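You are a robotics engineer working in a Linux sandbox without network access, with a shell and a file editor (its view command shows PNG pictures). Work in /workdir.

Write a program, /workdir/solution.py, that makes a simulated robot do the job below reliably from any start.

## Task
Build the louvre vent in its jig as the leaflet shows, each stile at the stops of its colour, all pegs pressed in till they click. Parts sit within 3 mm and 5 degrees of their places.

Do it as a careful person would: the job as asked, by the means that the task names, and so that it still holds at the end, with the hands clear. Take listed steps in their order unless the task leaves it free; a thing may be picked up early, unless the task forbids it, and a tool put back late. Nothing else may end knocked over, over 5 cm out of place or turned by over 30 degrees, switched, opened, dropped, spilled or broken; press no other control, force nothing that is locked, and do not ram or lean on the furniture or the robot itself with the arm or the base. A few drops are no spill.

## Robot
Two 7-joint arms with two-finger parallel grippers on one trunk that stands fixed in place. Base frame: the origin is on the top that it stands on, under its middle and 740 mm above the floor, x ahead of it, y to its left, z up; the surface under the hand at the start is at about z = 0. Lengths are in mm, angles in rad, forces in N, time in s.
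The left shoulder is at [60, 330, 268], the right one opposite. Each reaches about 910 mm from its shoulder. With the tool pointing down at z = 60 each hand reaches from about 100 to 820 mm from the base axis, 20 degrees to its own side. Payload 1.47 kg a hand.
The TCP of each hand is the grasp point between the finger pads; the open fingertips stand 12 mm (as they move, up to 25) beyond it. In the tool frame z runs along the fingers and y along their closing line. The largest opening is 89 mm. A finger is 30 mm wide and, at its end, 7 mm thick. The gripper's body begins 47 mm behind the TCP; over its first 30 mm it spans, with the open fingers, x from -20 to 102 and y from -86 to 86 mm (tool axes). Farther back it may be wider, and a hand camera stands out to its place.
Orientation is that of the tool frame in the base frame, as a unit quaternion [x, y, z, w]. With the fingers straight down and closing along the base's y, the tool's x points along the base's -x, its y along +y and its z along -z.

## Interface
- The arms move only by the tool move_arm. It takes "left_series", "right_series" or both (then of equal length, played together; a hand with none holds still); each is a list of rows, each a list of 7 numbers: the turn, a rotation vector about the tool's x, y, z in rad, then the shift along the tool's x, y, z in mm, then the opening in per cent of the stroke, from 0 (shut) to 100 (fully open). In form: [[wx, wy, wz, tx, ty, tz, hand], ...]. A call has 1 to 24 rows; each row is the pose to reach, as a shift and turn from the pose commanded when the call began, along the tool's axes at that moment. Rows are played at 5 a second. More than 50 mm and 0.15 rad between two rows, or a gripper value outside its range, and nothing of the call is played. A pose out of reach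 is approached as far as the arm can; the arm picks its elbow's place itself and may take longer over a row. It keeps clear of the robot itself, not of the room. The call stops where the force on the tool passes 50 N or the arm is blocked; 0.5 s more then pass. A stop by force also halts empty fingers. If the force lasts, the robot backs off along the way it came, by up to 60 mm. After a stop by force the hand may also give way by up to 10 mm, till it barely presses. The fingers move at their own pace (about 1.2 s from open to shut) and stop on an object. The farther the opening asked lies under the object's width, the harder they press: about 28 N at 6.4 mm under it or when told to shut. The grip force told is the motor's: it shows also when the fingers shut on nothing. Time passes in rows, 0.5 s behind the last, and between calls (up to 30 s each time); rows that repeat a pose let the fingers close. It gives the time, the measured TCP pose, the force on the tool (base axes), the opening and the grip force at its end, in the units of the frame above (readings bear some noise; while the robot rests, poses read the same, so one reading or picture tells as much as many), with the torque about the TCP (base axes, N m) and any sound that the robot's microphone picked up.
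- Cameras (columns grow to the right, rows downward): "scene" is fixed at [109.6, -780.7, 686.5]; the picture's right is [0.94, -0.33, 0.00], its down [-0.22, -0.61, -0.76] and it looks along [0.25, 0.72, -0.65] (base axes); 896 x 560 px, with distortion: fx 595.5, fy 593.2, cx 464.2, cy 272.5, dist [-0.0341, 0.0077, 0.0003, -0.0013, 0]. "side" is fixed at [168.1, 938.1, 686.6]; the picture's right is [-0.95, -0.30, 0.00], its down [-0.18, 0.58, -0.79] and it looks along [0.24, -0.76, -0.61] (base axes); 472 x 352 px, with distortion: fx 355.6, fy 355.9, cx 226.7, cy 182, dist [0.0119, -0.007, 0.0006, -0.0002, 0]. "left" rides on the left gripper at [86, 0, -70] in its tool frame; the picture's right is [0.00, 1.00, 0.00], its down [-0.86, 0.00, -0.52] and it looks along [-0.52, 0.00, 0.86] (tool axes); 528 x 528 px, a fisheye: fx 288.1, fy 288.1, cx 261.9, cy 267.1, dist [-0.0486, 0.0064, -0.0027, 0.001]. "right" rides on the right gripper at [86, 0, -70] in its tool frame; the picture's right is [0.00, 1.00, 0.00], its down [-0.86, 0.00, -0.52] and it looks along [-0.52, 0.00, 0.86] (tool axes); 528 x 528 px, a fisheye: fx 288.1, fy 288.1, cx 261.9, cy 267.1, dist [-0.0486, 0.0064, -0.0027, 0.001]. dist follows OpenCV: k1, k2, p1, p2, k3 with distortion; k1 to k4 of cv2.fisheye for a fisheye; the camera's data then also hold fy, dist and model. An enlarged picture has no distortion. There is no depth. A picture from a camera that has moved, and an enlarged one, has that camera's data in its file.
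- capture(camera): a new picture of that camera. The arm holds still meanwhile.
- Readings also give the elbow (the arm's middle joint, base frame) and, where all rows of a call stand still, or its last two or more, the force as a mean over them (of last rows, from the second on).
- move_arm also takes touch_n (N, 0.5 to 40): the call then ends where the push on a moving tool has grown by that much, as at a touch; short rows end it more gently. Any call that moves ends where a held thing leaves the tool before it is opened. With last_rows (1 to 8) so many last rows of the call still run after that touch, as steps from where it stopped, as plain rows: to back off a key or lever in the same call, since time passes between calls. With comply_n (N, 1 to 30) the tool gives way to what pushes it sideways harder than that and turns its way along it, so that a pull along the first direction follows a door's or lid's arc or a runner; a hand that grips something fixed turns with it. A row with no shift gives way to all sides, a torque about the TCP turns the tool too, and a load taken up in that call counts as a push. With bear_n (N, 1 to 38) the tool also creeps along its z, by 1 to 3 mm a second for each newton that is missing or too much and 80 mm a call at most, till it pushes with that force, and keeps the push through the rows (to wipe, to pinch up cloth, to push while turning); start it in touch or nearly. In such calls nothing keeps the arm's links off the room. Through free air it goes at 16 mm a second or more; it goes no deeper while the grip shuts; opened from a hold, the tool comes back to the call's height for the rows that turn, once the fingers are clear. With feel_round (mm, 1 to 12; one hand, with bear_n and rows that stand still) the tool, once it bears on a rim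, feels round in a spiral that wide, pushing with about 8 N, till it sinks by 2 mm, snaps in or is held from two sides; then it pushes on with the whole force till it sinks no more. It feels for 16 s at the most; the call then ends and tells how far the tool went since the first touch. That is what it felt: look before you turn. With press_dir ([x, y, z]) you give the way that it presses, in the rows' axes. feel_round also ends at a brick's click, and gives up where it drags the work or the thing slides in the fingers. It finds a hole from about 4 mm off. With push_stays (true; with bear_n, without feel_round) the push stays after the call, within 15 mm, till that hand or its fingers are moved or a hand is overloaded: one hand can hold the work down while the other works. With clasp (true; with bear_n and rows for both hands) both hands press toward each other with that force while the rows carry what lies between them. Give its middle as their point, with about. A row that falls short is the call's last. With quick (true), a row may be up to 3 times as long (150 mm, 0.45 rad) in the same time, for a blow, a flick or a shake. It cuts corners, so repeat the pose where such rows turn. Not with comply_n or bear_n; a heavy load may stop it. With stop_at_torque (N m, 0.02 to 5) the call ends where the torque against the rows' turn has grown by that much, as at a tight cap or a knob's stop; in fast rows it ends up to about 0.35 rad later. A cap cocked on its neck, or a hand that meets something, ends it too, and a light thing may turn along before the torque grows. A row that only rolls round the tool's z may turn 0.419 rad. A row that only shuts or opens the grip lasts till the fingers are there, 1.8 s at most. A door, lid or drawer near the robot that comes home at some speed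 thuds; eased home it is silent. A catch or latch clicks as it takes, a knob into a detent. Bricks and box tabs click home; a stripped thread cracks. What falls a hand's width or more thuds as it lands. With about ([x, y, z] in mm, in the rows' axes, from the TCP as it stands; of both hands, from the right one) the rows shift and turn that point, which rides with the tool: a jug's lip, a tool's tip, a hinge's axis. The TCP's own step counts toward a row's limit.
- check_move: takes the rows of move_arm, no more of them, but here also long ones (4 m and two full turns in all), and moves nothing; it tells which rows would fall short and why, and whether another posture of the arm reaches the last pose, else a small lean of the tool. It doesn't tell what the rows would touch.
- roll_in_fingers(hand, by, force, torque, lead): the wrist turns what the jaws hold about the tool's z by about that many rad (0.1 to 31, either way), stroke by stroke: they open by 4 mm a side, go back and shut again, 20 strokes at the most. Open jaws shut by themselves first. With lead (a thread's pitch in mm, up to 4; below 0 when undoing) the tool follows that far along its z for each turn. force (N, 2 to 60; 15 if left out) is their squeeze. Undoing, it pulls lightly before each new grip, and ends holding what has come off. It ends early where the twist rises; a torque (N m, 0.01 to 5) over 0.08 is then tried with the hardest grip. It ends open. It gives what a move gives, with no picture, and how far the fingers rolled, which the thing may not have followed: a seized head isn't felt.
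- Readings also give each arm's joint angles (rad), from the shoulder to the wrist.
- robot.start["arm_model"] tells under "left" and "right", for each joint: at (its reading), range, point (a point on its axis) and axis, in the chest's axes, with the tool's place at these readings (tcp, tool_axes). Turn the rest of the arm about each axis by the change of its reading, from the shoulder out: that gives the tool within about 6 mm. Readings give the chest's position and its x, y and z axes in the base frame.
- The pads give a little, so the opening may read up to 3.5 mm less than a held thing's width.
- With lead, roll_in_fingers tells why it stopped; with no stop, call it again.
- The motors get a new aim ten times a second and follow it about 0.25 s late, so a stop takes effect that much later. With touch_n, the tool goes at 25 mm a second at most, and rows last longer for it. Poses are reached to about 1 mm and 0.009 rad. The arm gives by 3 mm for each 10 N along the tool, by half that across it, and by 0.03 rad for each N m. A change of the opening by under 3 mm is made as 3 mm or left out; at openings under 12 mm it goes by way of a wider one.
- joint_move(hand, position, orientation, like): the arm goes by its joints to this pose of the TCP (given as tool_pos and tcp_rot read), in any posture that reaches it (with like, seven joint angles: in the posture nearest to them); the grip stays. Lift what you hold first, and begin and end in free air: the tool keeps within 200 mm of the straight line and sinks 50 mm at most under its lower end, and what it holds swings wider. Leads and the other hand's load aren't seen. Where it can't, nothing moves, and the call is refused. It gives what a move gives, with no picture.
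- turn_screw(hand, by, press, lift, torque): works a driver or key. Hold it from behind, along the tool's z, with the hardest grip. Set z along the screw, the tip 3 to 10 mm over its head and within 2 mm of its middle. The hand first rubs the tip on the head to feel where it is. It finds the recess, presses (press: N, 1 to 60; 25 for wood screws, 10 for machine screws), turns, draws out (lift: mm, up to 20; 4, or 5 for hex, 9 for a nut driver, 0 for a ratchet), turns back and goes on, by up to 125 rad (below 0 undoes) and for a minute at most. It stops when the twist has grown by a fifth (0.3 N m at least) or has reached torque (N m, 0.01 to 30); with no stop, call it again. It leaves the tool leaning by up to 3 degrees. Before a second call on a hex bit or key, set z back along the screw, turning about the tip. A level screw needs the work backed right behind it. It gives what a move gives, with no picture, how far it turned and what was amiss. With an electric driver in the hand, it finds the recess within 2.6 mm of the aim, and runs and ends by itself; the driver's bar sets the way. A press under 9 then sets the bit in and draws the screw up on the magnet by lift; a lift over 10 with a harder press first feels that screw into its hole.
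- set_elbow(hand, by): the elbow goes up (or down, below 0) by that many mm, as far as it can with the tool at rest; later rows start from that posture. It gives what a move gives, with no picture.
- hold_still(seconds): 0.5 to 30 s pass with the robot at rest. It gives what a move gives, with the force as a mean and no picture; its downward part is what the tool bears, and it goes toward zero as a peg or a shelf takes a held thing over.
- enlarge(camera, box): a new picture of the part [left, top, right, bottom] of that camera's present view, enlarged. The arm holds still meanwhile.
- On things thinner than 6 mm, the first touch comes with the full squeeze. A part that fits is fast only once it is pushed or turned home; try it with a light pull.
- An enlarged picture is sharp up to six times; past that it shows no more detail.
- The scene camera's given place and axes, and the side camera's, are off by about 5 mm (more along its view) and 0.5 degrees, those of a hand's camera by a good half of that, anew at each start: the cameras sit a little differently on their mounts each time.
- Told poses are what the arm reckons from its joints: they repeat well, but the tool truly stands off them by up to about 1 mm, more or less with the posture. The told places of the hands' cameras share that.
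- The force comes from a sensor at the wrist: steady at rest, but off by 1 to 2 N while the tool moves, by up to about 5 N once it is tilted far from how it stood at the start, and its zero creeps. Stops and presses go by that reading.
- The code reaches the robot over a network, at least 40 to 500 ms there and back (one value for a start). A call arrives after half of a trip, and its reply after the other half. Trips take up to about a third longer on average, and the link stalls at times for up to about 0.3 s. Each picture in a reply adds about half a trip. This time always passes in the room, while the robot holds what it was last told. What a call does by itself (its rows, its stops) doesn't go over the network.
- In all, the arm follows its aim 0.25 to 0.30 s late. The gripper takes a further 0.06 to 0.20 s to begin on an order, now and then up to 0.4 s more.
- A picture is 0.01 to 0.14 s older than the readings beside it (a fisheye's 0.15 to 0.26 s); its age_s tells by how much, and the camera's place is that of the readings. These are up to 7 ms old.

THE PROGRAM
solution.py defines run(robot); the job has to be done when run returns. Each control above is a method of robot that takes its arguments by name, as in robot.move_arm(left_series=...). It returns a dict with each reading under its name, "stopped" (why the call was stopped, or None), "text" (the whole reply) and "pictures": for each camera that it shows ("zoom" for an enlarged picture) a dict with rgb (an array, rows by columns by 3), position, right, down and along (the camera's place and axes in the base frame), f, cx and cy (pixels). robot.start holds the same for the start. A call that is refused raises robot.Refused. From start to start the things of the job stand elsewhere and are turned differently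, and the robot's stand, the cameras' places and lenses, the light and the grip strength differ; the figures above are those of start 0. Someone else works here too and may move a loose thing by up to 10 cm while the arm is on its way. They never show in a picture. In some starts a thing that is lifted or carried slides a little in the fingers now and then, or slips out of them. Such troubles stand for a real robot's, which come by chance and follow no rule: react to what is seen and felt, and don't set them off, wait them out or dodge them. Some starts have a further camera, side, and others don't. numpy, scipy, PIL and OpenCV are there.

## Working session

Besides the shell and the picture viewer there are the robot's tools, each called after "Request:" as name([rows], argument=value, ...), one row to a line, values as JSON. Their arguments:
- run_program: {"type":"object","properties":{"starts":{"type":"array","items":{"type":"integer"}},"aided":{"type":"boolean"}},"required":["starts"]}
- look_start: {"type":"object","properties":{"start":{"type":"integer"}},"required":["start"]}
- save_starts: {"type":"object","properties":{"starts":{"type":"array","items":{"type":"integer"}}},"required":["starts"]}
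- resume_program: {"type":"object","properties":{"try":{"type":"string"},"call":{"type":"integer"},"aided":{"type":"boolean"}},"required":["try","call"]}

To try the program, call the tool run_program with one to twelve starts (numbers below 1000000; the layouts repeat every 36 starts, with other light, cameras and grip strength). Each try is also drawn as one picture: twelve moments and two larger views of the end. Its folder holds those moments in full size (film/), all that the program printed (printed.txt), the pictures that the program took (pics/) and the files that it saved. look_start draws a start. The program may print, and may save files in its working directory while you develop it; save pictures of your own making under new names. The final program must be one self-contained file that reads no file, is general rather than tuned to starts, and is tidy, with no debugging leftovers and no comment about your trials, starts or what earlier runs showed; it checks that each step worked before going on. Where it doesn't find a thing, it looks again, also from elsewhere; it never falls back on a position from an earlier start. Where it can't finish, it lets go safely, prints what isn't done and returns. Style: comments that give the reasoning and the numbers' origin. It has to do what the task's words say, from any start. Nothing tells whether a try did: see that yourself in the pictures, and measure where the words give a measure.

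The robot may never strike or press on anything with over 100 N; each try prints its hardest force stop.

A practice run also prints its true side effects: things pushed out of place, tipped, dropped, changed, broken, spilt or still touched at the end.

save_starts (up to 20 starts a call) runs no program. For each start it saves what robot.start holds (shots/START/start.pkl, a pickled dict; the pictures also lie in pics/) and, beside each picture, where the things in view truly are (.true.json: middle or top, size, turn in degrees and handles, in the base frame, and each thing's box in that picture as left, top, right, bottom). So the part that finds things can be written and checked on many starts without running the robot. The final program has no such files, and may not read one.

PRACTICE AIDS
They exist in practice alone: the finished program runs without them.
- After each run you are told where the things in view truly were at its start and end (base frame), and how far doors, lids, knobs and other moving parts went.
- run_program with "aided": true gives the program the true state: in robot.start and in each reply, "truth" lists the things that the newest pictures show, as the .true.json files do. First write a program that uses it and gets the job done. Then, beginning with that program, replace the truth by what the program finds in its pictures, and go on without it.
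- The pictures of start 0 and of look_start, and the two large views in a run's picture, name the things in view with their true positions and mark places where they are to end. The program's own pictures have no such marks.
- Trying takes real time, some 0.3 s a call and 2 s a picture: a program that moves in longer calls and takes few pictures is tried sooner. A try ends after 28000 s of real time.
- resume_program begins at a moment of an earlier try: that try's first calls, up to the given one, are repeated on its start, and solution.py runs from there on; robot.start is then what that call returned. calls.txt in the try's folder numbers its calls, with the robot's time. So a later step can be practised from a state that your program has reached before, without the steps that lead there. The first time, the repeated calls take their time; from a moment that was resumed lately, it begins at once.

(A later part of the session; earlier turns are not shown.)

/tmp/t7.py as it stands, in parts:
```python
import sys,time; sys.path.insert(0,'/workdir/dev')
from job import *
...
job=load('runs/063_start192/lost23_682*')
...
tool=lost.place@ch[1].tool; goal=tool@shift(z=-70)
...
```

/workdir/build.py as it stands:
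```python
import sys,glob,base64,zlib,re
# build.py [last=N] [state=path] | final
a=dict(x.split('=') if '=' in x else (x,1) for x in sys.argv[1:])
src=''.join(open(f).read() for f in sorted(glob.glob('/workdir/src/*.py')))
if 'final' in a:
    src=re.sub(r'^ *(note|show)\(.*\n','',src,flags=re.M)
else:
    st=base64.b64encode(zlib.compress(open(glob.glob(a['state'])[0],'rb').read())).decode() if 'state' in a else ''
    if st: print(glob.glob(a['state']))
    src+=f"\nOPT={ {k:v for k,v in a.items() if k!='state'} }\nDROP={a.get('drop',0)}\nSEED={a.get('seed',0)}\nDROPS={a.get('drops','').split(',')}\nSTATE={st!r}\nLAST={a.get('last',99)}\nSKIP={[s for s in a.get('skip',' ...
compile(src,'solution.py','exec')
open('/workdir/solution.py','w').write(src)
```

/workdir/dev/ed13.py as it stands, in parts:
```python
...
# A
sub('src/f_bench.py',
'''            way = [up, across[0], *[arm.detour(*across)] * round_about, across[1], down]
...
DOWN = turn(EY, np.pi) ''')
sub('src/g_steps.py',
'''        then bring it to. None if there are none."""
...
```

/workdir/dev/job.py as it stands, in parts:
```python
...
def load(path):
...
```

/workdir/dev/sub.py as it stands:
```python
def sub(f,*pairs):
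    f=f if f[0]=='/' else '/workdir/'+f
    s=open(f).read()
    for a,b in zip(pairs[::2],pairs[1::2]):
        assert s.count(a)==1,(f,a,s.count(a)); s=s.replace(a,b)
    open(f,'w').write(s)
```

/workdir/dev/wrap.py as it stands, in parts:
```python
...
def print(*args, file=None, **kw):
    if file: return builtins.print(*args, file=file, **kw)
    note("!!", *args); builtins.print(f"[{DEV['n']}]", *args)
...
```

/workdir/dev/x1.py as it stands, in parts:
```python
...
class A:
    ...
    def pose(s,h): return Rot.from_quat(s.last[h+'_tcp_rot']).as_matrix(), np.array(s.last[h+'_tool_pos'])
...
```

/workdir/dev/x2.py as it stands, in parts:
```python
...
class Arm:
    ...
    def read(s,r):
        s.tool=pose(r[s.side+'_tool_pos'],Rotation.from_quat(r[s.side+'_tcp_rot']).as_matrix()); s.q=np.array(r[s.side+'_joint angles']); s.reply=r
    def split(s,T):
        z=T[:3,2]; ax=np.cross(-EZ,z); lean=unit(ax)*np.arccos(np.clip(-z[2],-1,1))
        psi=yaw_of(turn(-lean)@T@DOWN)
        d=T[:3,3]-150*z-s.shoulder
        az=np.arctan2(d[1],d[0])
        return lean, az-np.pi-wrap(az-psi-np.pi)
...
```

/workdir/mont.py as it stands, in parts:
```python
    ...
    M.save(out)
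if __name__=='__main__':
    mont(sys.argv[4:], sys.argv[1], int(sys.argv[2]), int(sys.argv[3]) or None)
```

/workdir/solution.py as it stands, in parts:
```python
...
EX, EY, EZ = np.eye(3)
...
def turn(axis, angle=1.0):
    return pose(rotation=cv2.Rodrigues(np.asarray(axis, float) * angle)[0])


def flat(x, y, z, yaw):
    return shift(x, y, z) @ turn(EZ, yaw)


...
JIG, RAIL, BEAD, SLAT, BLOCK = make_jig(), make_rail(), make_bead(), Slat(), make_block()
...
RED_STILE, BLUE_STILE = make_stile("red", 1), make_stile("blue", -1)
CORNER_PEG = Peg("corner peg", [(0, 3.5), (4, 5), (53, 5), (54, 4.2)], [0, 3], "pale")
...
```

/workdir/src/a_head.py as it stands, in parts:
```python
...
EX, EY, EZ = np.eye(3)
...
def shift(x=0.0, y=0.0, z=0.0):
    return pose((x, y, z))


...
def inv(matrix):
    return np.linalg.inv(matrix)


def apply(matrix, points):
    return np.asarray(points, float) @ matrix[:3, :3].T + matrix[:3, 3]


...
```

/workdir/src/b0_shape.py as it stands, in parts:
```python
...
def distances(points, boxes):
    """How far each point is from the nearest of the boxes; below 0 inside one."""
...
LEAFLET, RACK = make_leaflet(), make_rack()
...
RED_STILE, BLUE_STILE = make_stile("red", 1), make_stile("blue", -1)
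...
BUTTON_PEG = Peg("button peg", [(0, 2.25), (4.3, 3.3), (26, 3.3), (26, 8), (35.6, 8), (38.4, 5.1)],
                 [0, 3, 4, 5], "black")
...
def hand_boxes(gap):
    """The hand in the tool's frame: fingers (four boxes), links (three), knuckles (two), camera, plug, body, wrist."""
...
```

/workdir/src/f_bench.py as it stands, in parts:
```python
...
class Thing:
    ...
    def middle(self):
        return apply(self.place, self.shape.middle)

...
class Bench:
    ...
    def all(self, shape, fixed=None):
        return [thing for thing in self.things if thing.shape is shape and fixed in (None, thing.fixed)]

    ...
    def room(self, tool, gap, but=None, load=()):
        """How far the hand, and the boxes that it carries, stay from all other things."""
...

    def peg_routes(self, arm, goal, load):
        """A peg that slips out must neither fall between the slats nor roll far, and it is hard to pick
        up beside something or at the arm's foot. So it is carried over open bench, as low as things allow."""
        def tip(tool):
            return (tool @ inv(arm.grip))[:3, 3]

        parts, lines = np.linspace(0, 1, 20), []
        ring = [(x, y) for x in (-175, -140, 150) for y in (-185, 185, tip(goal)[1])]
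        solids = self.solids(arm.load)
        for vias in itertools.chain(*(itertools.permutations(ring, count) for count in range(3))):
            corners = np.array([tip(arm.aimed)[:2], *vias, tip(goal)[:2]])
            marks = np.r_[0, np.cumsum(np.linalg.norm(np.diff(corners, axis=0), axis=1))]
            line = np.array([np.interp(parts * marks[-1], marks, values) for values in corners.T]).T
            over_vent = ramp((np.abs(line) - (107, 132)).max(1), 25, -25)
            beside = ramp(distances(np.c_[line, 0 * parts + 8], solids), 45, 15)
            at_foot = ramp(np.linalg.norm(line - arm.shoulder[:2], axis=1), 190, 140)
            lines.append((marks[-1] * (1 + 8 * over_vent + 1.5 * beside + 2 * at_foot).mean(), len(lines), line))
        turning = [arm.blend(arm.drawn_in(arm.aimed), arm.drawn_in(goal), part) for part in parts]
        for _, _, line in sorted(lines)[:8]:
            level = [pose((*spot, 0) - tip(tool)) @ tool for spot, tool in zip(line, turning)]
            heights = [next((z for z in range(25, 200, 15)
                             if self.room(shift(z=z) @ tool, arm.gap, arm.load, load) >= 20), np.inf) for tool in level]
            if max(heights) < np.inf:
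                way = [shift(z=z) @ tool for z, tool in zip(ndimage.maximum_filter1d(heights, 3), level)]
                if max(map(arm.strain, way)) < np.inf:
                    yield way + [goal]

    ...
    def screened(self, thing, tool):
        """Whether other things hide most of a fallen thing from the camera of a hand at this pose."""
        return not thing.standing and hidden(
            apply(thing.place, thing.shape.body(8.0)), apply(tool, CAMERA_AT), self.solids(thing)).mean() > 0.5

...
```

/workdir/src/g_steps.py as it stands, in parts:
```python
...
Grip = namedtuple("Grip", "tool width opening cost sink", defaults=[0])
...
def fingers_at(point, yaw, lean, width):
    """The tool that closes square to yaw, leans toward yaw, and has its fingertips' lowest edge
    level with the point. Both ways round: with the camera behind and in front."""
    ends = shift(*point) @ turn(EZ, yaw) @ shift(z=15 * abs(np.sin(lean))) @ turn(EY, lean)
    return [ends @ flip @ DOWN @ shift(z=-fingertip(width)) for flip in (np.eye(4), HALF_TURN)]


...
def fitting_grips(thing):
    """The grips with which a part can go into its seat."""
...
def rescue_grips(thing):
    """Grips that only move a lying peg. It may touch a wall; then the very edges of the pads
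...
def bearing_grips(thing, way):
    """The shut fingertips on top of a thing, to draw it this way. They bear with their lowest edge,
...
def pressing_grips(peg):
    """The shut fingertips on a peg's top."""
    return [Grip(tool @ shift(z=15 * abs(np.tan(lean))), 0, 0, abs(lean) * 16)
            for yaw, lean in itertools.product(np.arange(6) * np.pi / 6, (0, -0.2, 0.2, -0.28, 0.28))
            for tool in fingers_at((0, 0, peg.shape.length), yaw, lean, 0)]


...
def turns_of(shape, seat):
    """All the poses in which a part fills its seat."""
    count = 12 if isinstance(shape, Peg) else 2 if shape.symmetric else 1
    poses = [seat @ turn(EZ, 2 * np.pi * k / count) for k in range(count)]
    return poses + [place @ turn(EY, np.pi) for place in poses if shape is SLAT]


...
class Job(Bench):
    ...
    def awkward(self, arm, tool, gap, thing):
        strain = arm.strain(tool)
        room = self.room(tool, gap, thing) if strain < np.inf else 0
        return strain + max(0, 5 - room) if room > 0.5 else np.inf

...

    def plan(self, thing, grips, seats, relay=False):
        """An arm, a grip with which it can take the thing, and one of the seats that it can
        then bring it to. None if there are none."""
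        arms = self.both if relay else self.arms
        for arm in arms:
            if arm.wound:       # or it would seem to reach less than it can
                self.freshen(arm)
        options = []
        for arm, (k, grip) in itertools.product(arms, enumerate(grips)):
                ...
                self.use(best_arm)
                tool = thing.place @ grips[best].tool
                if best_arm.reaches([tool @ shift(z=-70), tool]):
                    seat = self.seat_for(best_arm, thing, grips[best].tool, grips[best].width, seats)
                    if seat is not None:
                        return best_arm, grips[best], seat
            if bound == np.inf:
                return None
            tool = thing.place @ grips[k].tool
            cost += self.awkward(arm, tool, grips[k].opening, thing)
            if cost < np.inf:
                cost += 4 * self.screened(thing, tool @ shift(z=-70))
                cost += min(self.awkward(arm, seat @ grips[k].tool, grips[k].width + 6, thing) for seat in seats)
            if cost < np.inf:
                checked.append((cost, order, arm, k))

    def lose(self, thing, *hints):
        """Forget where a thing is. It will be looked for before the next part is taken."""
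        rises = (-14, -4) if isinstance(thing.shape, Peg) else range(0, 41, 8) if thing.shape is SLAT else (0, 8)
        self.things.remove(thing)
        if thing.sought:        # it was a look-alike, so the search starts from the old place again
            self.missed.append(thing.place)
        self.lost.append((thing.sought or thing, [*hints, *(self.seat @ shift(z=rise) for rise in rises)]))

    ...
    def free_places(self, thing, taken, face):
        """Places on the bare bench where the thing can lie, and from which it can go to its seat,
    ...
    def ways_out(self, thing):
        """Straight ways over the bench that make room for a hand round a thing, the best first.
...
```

```bash
cd /workdir && nproc && python3 - <<'E'
import sys; sys.path.insert(0,'dev')
from sub import sub
sub('src/f_bench.py','''    def peg_routes(self''','''    def tucked(self, tool, gap):
        """Whether a hand that comes straight down to this pose would meet the leaning leaflet on its way."""
        return any(distances(apply(inv(shift(z=z) @ tool) @ leaflet.place, LEAFLET.skin), hand_boxes(gap)).min() < 2
                   for leaflet in self.all(LEAFLET) if apply(inv(leaflet.place), tool[:3, 3])[0] > -110
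                   for z in range(0, 211, 30))

    def peg_routes(self''')
sub('src/g_steps.py','''            tool = thing.place @ grips[k].tool
            cost += self.awkward(arm, tool, grips[k].opening, thing)
            if cost < np.inf:
                cost += 4 * self.screened(thing, tool @ shift(z=-70))
                cost += min(self.awkward(arm, seat @ grips[k].tool, grips[k].width + 6, thing) for seat in seats)
            if cost < np.inf:
''','''            tool, opening = thing.place @ grips[k].tool, grips[k].opening
            cost += self.awkward(arm, tool, opening, thing)
            before = tool @ shift(z=-70)
            if cost == np.inf or self.room(before, opening, thing) < 0 or self.tucked(before, opening):
                continue
            cost += 4 * self.screened(thing, before)
            cost += min(self.awkward(arm, seat @ grips[k].tool, grips[k].width + 6, thing) for seat in seats)
            if cost < np.inf:
''')
E
cat > /tmp/t8.py <<'E'
import sys,time; sys.path.insert(0,'/workdir/dev')
from job import *
import off, multiprocessing as mp
src=open('/workdir/src_062/g_steps.py').read()
import textwrap
a=src.index('    def plan('); b=src.index('    def lose(')
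ns=dict(vars(off)); exec(textwrap.dedent(src[a:b]),ns); oldplan=ns['plan']; newplan=Job.plan
def how(job,peg,seat):
    if job.plan(peg,fitting_grips(peg),turns_of(BUTTON_PEG,seat)): return 'direct',job.choice[1]
    if peg.on_end: return 'onend',0
    if not hasattr(peg,'places'): peg.places=job.free_places(peg,peg.place,EZ)
    if peg.places and job.plan(peg,rescue_grips(peg),peg.places,relay=True): return 'rescue',job.choice[1]
    for way in job.ways_out(peg)[:6]:
        if job.plan(peg,bearing_grips(peg,way),[pose(way)@peg.place],relay=True): return 'drag',job.choice[1]
    return 'NONE',0
def one(path):
    try: job=load(path)
    except Exception as e: return [f'{path} load {e}']
    stile=job.all(RED_STILE)[0]; job.seat=seat=pose(apply(stile.place,(-54,0,42))); out=[]
    for peg in job.all(BUTTON_PEG,False):
        r=[]
        for fn in (oldplan,newplan):
            Job.plan=fn; r.append(how(job,peg,seat))
        out.append(f"{'DIFF' if r[0]!=r[1] else 'same'} {r[0][0]} {r[1][0]} {path} {peg.middle.round()} {r}")
    return out
if __name__=='__main__':
    seen={}
    for f in sorted(glob.glob('/workdir/runs/0[56]*/state23_*.pkl')): seen[int(f.split('start')[1].split('/')[0])%36]=f
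    with mp.Pool(int(sys.argv[1])) as p:
        for out in p.imap_unordered(one,list(seen.values())):
            for l in out: print(l,flush=True)
E
export OMP_NUM_THREADS=1; time timeout 400 python3 /tmp/t8.py $(nproc) > /tmp/t8.out; awk '{print $1,$2,$3}' /tmp/t8.out | sort | uniq -c; grep DIFF /tmp/t8.out | cut -c1-200; python3 /tmp/t7.py | head -6
```

```text
2
      1 DIFF direct direct
      1 DIFF direct rescue
      1 DIFF rescue rescue
     21 same direct direct
     28 same rescue rescue
DIFF direct direct /workdir/runs/053_start93/state23_630.pkl [289. 253.   5.] [('direct', 2), ('direct', 4)]
DIFF direct rescue /workdir/runs/053_start94/state23_634.pkl [167. 366.   6.] [('direct', 7), ('rescue', 73)]
DIFF rescue rescue /workdir/runs/053_start102/state23_718.pkl [276. 223.   8.] [('rescue', 1), ('rescue', 9)]
back 357.9639488372693
('left', (np.float64(16.0), np.float64(26.0), 1.2, 2)) 7.535531997680664
goal <[ 70.6 148.2 -10.5] [561.4 203.8  98.1]> 3.8332003135356794 34.441724139139104
0 3 19 [array([561., 204., 111.]), array([561., 204., 111.]), array([561., 204.,  98.])] 0.12263894081115723
    [60.  60.  60.  60.  60.  60.  60.  60.  60.  59.7 53.8 42.9 35.5 33.1 29.  35.6 36.2 35.4 34.4]
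    [109.9 101.7  95.   89.4  81.7  74.2  68.8  64.2  62.   59.7  53.8  42.9  35.5  33.1  29.   35.6  36.2  35.4  34.4]
real	6m40.020s
user	0m0.585s
sys	0m0.097s
```

```bash
cd /workdir && python3 - <<'E'
import sys; sys.path.insert(0,'dev')
from sub import sub
sub('src/f_bench.py','''        """Whether a hand that comes straight down to this pose would meet the leaning leaflet on its way."""''',
'''        """Whether the leaning leaflet is in the way of a hand that goes straight up from this pose, or down to it."""''',
'for z in range(0, 211, 30))','for z in range(30, 211, 30))')
sub('src/g_steps.py','''            if cost == np.inf or self.room(before, opening, thing) < 0 or self.tucked(before, opening):
                continue
''','''            if (cost == np.inf or self.room(before, opening, thing) < 0
                    or self.tucked(before, opening) or self.tucked(tool, opening)):
                continue
''')
E
python3 build.py final && python3 dev/lint.py | head -3; diff final_062.py solution.py; python3 /tmp/t7.py | head -3
cat > /tmp/t9.py <<'E'
import sys,time; sys.path.insert(0,'/workdir/dev')
from job import *
# the long parts and corner pegs can still be planned for
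for run in ('063_start192','063_start199','063_start200'):
    for k,shape,seat in ((4,RED_STILE,flat(-91,0,12,-np.pi/2)),(5,BLUE_STILE,flat(91,0,12,-np.pi/2)),(11,RAIL,shift(0,-117,12)),(12,RAIL,shift(0,117,12)),(14,CORNER_PEG,shift(91,-117,42)),(22,BEAD,flat(91,0,52,-np.pi/2)),(6,SLAT,shift(0,72,33)@turn(EX,-np.pi/4))):
        job=load(f'runs/{run}/state{k:02d}_*'); t0=time.time()
        print(run,shape.name,[bool(job.plan(t,fitting_grips(t),turns_of(shape,seat))) for t in job.all(shape,False)],round(time.time()-t0,1),flush=True)
    job=load(f'runs/{run}/state17_*')
    print('press',[bool(job.plan(t,pressing_grips(t),[shift(z=-12)@t.place])) for t in job.all(CORNER_PEG)])
    job=load(f'runs/{run}/state30_*')
    print('press',[bool(job.plan(t,pressing_grips(t),[shift(z=-12)@t.place])) for t in job.all(BUTTON_PEG)])
    job=load(f'runs/{run}/state11_*')
    print('push',[bool(job.plan(t,[Grip(tool,0,0,0) for tool in fingers_at((0,0,22),0,0,0)],[t.place])) for t in job.all(SLAT)])
E
timeout 200 python3 /tmp/t9.py
```

```text
2679 lines; longest 120 over 125: 0 over 120: 0
326 # The two halves are of one piece: no edge runs between them.
880 """The pose that part of the way (0 to 1) from start to end."""
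1148a1149,1154
>     def tucked(self, tool, gap):
>         """Whether the leaning leaflet is in the way of a hand that goes straight up from this pose, or down to it."""
>         return any(distances(apply(inv(shift(z=z) @ tool) @ leaflet.place, LEAFLET.skin), hand_boxes(gap)).min() < 2
>                    for leaflet in self.all(LEAFLET) if apply(inv(leaflet.place), tool[:3, 3])[0] > -110
>                    for z in range(30, 211, 30))
> 
1836,1839c1842,1849
< def swung(place, step):
<     """A bead's pose, and the same swung about either of its holes."""
<     return [place] + [place @ shift(x) @ turn(EZ, k * step) @ shift(-x)
<                       for k in (1, -1, 2, -2) for x in (-BUTTON_Y, BUTTON_Y)]
---
> def swing_about(pivot, angle):
>     return shift(pivot) @ turn(EZ, angle) @ shift(-pivot)
> 
> 
> def swung(place, step, count=2, pivots=(-BUTTON_Y, BUTTON_Y)):
>     """A bead's pose, and the same swung about its holes by up to count steps, the least swung first."""
>     return [place] + [place @ swing_about(pivot, way * k * step)
>                       for k, way, pivot in itertools.product(range(1, count + 1), (1, -1), pivots)]
1913,1917c1923,1930
<             tool = thing.place @ grips[k].tool
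<             cost += self.awkward(arm, tool, grips[k].opening, thing)
<             if cost < np.inf:
<                 cost += 4 * self.screened(thing, tool @ shift(z=-70))
<                 cost += min(self.awkward(arm, seat @ grips[k].tool, grips[k].width + 6, thing) for seat in seats)
---
>             tool, opening = thing.place @ grips[k].tool, grips[k].opening
>             cost += self.awkward(arm, tool, opening, thing)
>             before = tool @ shift(z=-70)
>             if (cost == np.inf or self.room(before, opening, thing) < 0
>                     or self.tucked(before, opening) or self.tucked(tool, opening)):
>                 continue
>             cost += 4 * self.screened(thing, before)
>             cost += min(self.awkward(arm, seat @ grips[k].tool, grips[k].width + 6, thing) for seat in seats)
2280,2281c2293,2294
<         shape, pegged = part.shape, any(peg.clicked for peg in self.pegs_in(part))
<         arm = (shape is BEAD or not pegged) and self.look_over(seat[:3, 3], 260)
---
>         shape, pins = part.shape, [peg for peg in self.pegs_in(part) if peg.clicked]
>         arm = (shape is BEAD or not pins) and self.look_over(seat[:3, 3], 260)
2286,2287c2299,2304
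<         guesses = swung(seen @ seat, 0.04) if shape is BEAD else [seen @ seat]
<         place, share = best_fit([view], shape, guesses, [0, 0, 0.02, 2, 2, 0], 2.0, self.solids(part, seen=seen), 0.65)
---
> 
>         def best_of(guesses, enough=0.65):
>             place, share = best_fit([view], shape, [seen @ guess for guess in guesses], [0, 0, 0.02, 2, 2, 0], 2.0,
>                                     self.solids(part, seen=seen), enough)
>             return inv(seen) @ place, share
> 
2289c2306
<             return share > 0.56     # half of its edges may be mimicked by what lies under and beside it
---
>             return best_of([seat])[1] > 0.56        # half of its edges may be mimicked by what lies under and beside it
2292,2295c2309,2341
<         there = share > 0.5 and self.colour_mark(view, stile) < 0.4
<         if there:
<             part.place = inv(seen) @ place
<         return pegged or (there and part.off(seat) < 4)
---
>         bare = self.colour_mark(view, stile) >= 0.4
>         if not pins:
>             place, share = best_of(swung(seat, 0.04))
>             if share > 0.5 and not bare:
>                 part.place = place
>             return share > 0.5 and not bare and part.off(seat) < 4
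>         pivot = np.copysign(BUTTON_Y, apply(inv(seat), pins[0].middle)[0])
>         place, share = best_of(swung(seat, 0.04, 40, [pivot])[5 * bare:], 0.7)
>         angle = yaw_of(inv(seat) @ place)
>         # A peg's tip can draw the bead back from 4 mm off. After a failure, the picture is not trusted alone.
>         if share > 0.55 and abs(angle) < 0.035 and not self.failed:
>             part.place = place
>         elif not any(self.swing_back(part, seat, pivot, guess) for guess in ([angle, 0] if share > 0.5 else [0])):
>             raise Trouble("the cover bead has swung off its stile")
>         return True
> 
>     def swing_back(self, bead, seat, pivot, angle):
>         """Grip a bead that has swung about its one peg by about this angle, and turn it back. The fingers
>         come down wide enough to catch it from 20 mm aside. False if they do not get it there."""
>         bead.place, arc = seat, [seat @ swing_about(pivot, part * angle) for part in np.linspace(1, 0, 8)]
>         choice = self.plan(bead, [grip._replace(opening=72) for grip in bar_grips(BEAD, EZ)], arc[:1])
>         if choice is None:
>             return False
>         arm, grip, _ = choice
>         tools = [place @ grip.tool for place in arc]
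>         self.travel(arm, tools[0] @ shift(z=-50), grip.opening)
>         back = arm.move(tools[0], stride=8, touch_n=6)
>         if back:
>             arm.set_gap(0)
>             back = grip.width - 4.5 < arm.gap < grip.width + 2 and arm.move(*tools, touch_n=20)
>             arm.set_gap(grip.width + 10)
>         arm.move(arm.aimed @ shift(z=-50), stride=12)
>         return back
back 357.9639488372693
('left', (np.float64(16.0), np.float64(26.0), 1.2, 2)) 7.569519758224487
goal <[ 70.6 148.2 -10.5] [561.4 203.8  98.1]> 3.8332003135356794 34.441724139139104
063_start192 red stile [True] 0.2
063_start192 blue stile [True] 0.1
063_start192 rail [True, True] 1.9
063_start192 rail [True] 0.2
063_start192 corner peg [True, True, True] 2.6
063_start192 cover bead [True] 0.5
063_start192 slat [True, True, True, True, True] 1.6
press [True, True, True, True]
press [False, False, False, True]
push [True, True, True, True, True]
063_start199 red stile [True] 0.2
063_start199 blue stile [True] 0.1
063_start199 rail [True, False] 5.0
063_start199 rail [True] 0.2
063_start199 corner peg [True, True, True] 3.3
063_start199 cover bead [True] 0.4
063_start199 slat [True, True, True, True, True] 2.8
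press [True, True, True, True]
press [True, False, False, True]
push [True, True, True, True, True]
063_start200 red stile [True] 0.1
063_start200 blue stile [True] 0.1
063_start200 rail [True, True] 4.6
063_start200 rail [True] 0.1
063_start200 corner peg [True, True, True] 2.7
063_start200 cover bead [] 0.0
063_start200 slat [True, True, True, True] 0.9
press [True, True, True, True]
press [False, False, True, False]
push [True, True, True, True, True]
```

```bash
cd /workdir && python3 build.py final && python3 dev/lint.py | head -3; cp solution.py final_064.py; rm -rf src_064; cp -r src src_064; wc solution.py; diff final_062.py solution.py
```

```text
2679 lines; longest 120 over 125: 0 over 120: 0
326 # The two halves are of one piece: no edge runs between them.
880 """The pose that part of the way (0 to 1) from start to end."""
  2678  18651 147028 solution.py
1148a1149,1154
>     def tucked(self, tool, gap):
>         """Whether the leaning leaflet is in the way of a hand that goes straight up from this pose, or down to it."""
>         return any(distances(apply(inv(shift(z=z) @ tool) @ leaflet.place, LEAFLET.skin), hand_boxes(gap)).min() < 2
>                    for leaflet in self.all(LEAFLET) if apply(inv(leaflet.place), tool[:3, 3])[0] > -110
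>                    for z in range(30, 211, 30))
> 
1836,1839c1842,1849
< def swung(place, step):
<     """A bead's pose, and the same swung about either of its holes."""
<     return [place] + [place @ shift(x) @ turn(EZ, k * step) @ shift(-x)
<                       for k in (1, -1, 2, -2) for x in (-BUTTON_Y, BUTTON_Y)]
---
> def swing_about(pivot, angle):
>     return shift(pivot) @ turn(EZ, angle) @ shift(-pivot)
> 
> 
> def swung(place, step, count=2, pivots=(-BUTTON_Y, BUTTON_Y)):
>     """A bead's pose, and the same swung about its holes by up to count steps, the least swung first."""
>     return [place] + [place @ swing_about(pivot, way * k * step)
>                       for k, way, pivot in itertools.product(range(1, count + 1), (1, -1), pivots)]
1913,1917c1923,1930
<             tool = thing.place @ grips[k].tool
<             cost += self.awkward(arm, tool, grips[k].opening, thing)
<             if cost < np.inf:
<                 cost += 4 * self.screened(thing, tool @ shift(z=-70))
<                 cost += min(self.awkward(arm, seat @ grips[k].tool, grips[k].width + 6, thing) for seat in seats)
---
>             tool, opening = thing.place @ grips[k].tool, grips[k].opening
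>             cost += self.awkward(arm, tool, opening, thing)
>             before = tool @ shift(z=-70)
>             if (cost == np.inf or self.room(before, opening, thing) < 0
>                     or self.tucked(before, opening) or self.tucked(tool, opening)):
>                 continue
>             cost += 4 * self.screened(thing, before)
>             cost += min(self.awkward(arm, seat @ grips[k].tool, grips[k].width + 6, thing) for seat in seats)
2280,2281c2293,2294
<         shape, pegged = part.shape, any(peg.clicked for peg in self.pegs_in(part))
<         arm = (shape is BEAD or not pegged) and self.look_over(seat[:3, 3], 260)
---
>         shape, pins = part.shape, [peg for peg in self.pegs_in(part) if peg.clicked]
>         arm = (shape is BEAD or not pins) and self.look_over(seat[:3, 3], 260)
2286,2287c2299,2304
<         guesses = swung(seen @ seat, 0.04) if shape is BEAD else [seen @ seat]
<         place, share = best_fit([view], shape, guesses, [0, 0, 0.02, 2, 2, 0], 2.0, self.solids(part, seen=seen), 0.65)
---
> 
>         def best_of(guesses, enough=0.65):
>             place, share = best_fit([view], shape, [seen @ guess for guess in guesses], [0, 0, 0.02, 2, 2, 0], 2.0,
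>                                     self.solids(part, seen=seen), enough)
>             return inv(seen) @ place, share
> 
2289c2306
<             return share > 0.56     # half of its edges may be mimicked by what lies under and beside it
---
>             return best_of([seat])[1] > 0.56        # half of its edges may be mimicked by what lies under and beside it
2292,2295c2309,2341
<         there = share > 0.5 and self.colour_mark(view, stile) < 0.4
<         if there:
<             part.place = inv(seen) @ place
<         return pegged or (there and part.off(seat) < 4)
---
>         bare = self.colour_mark(view, stile) >= 0.4
>         if not pins:
>             place, share = best_of(swung(seat, 0.04))
>             if share > 0.5 and not bare:
>                 part.place = place
>             return share > 0.5 and not bare and part.off(seat) < 4
>         pivot = np.copysign(BUTTON_Y, apply(inv(seat), pins[0].middle)[0])
>         place, share = best_of(swung(seat, 0.04, 40, [pivot])[5 * bare:], 0.7)
>         angle = yaw_of(inv(seat) @ place)
>         # A peg's tip can draw the bead back from 4 mm off. After a failure, the picture is not trusted alone.
>         if share > 0.55 and abs(angle) < 0.035 and not self.failed:
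>             part.place = place
>         elif not any(self.swing_back(part, seat, pivot, guess) for guess in ([angle, 0] if share > 0.5 else [0])):
>             raise Trouble("the cover bead has swung off its stile")
>         return True
> 
>     def swing_back(self, bead, seat, pivot, angle):
>         """Grip a bead that has swung about its one peg by about this angle, and turn it back. The fingers
>         come down wide enough to catch it from 20 mm aside. False if they do not get it there."""
>         bead.place, arc = seat, [seat @ swing_about(pivot, part * angle) for part in np.linspace(1, 0, 8)]
>         choice = self.plan(bead, [grip._replace(opening=72) for grip in bar_grips(BEAD, EZ)], arc[:1])
>         if choice is None:
>             return False
>         arm, grip, _ = choice
>         tools = [place @ grip.tool for place in arc]
>         self.travel(arm, tools[0] @ shift(z=-50), grip.opening)
>         back = arm.move(tools[0], stride=8, touch_n=6)
>         if back:
>             arm.set_gap(0)
>             back = grip.width - 4.5 < arm.gap < grip.width + 2 and arm.move(*tools, touch_n=20)
>             arm.set_gap(grip.width + 10)
>         arm.move(arm.aimed @ shift(z=-50), stride=12)
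>         return back
```

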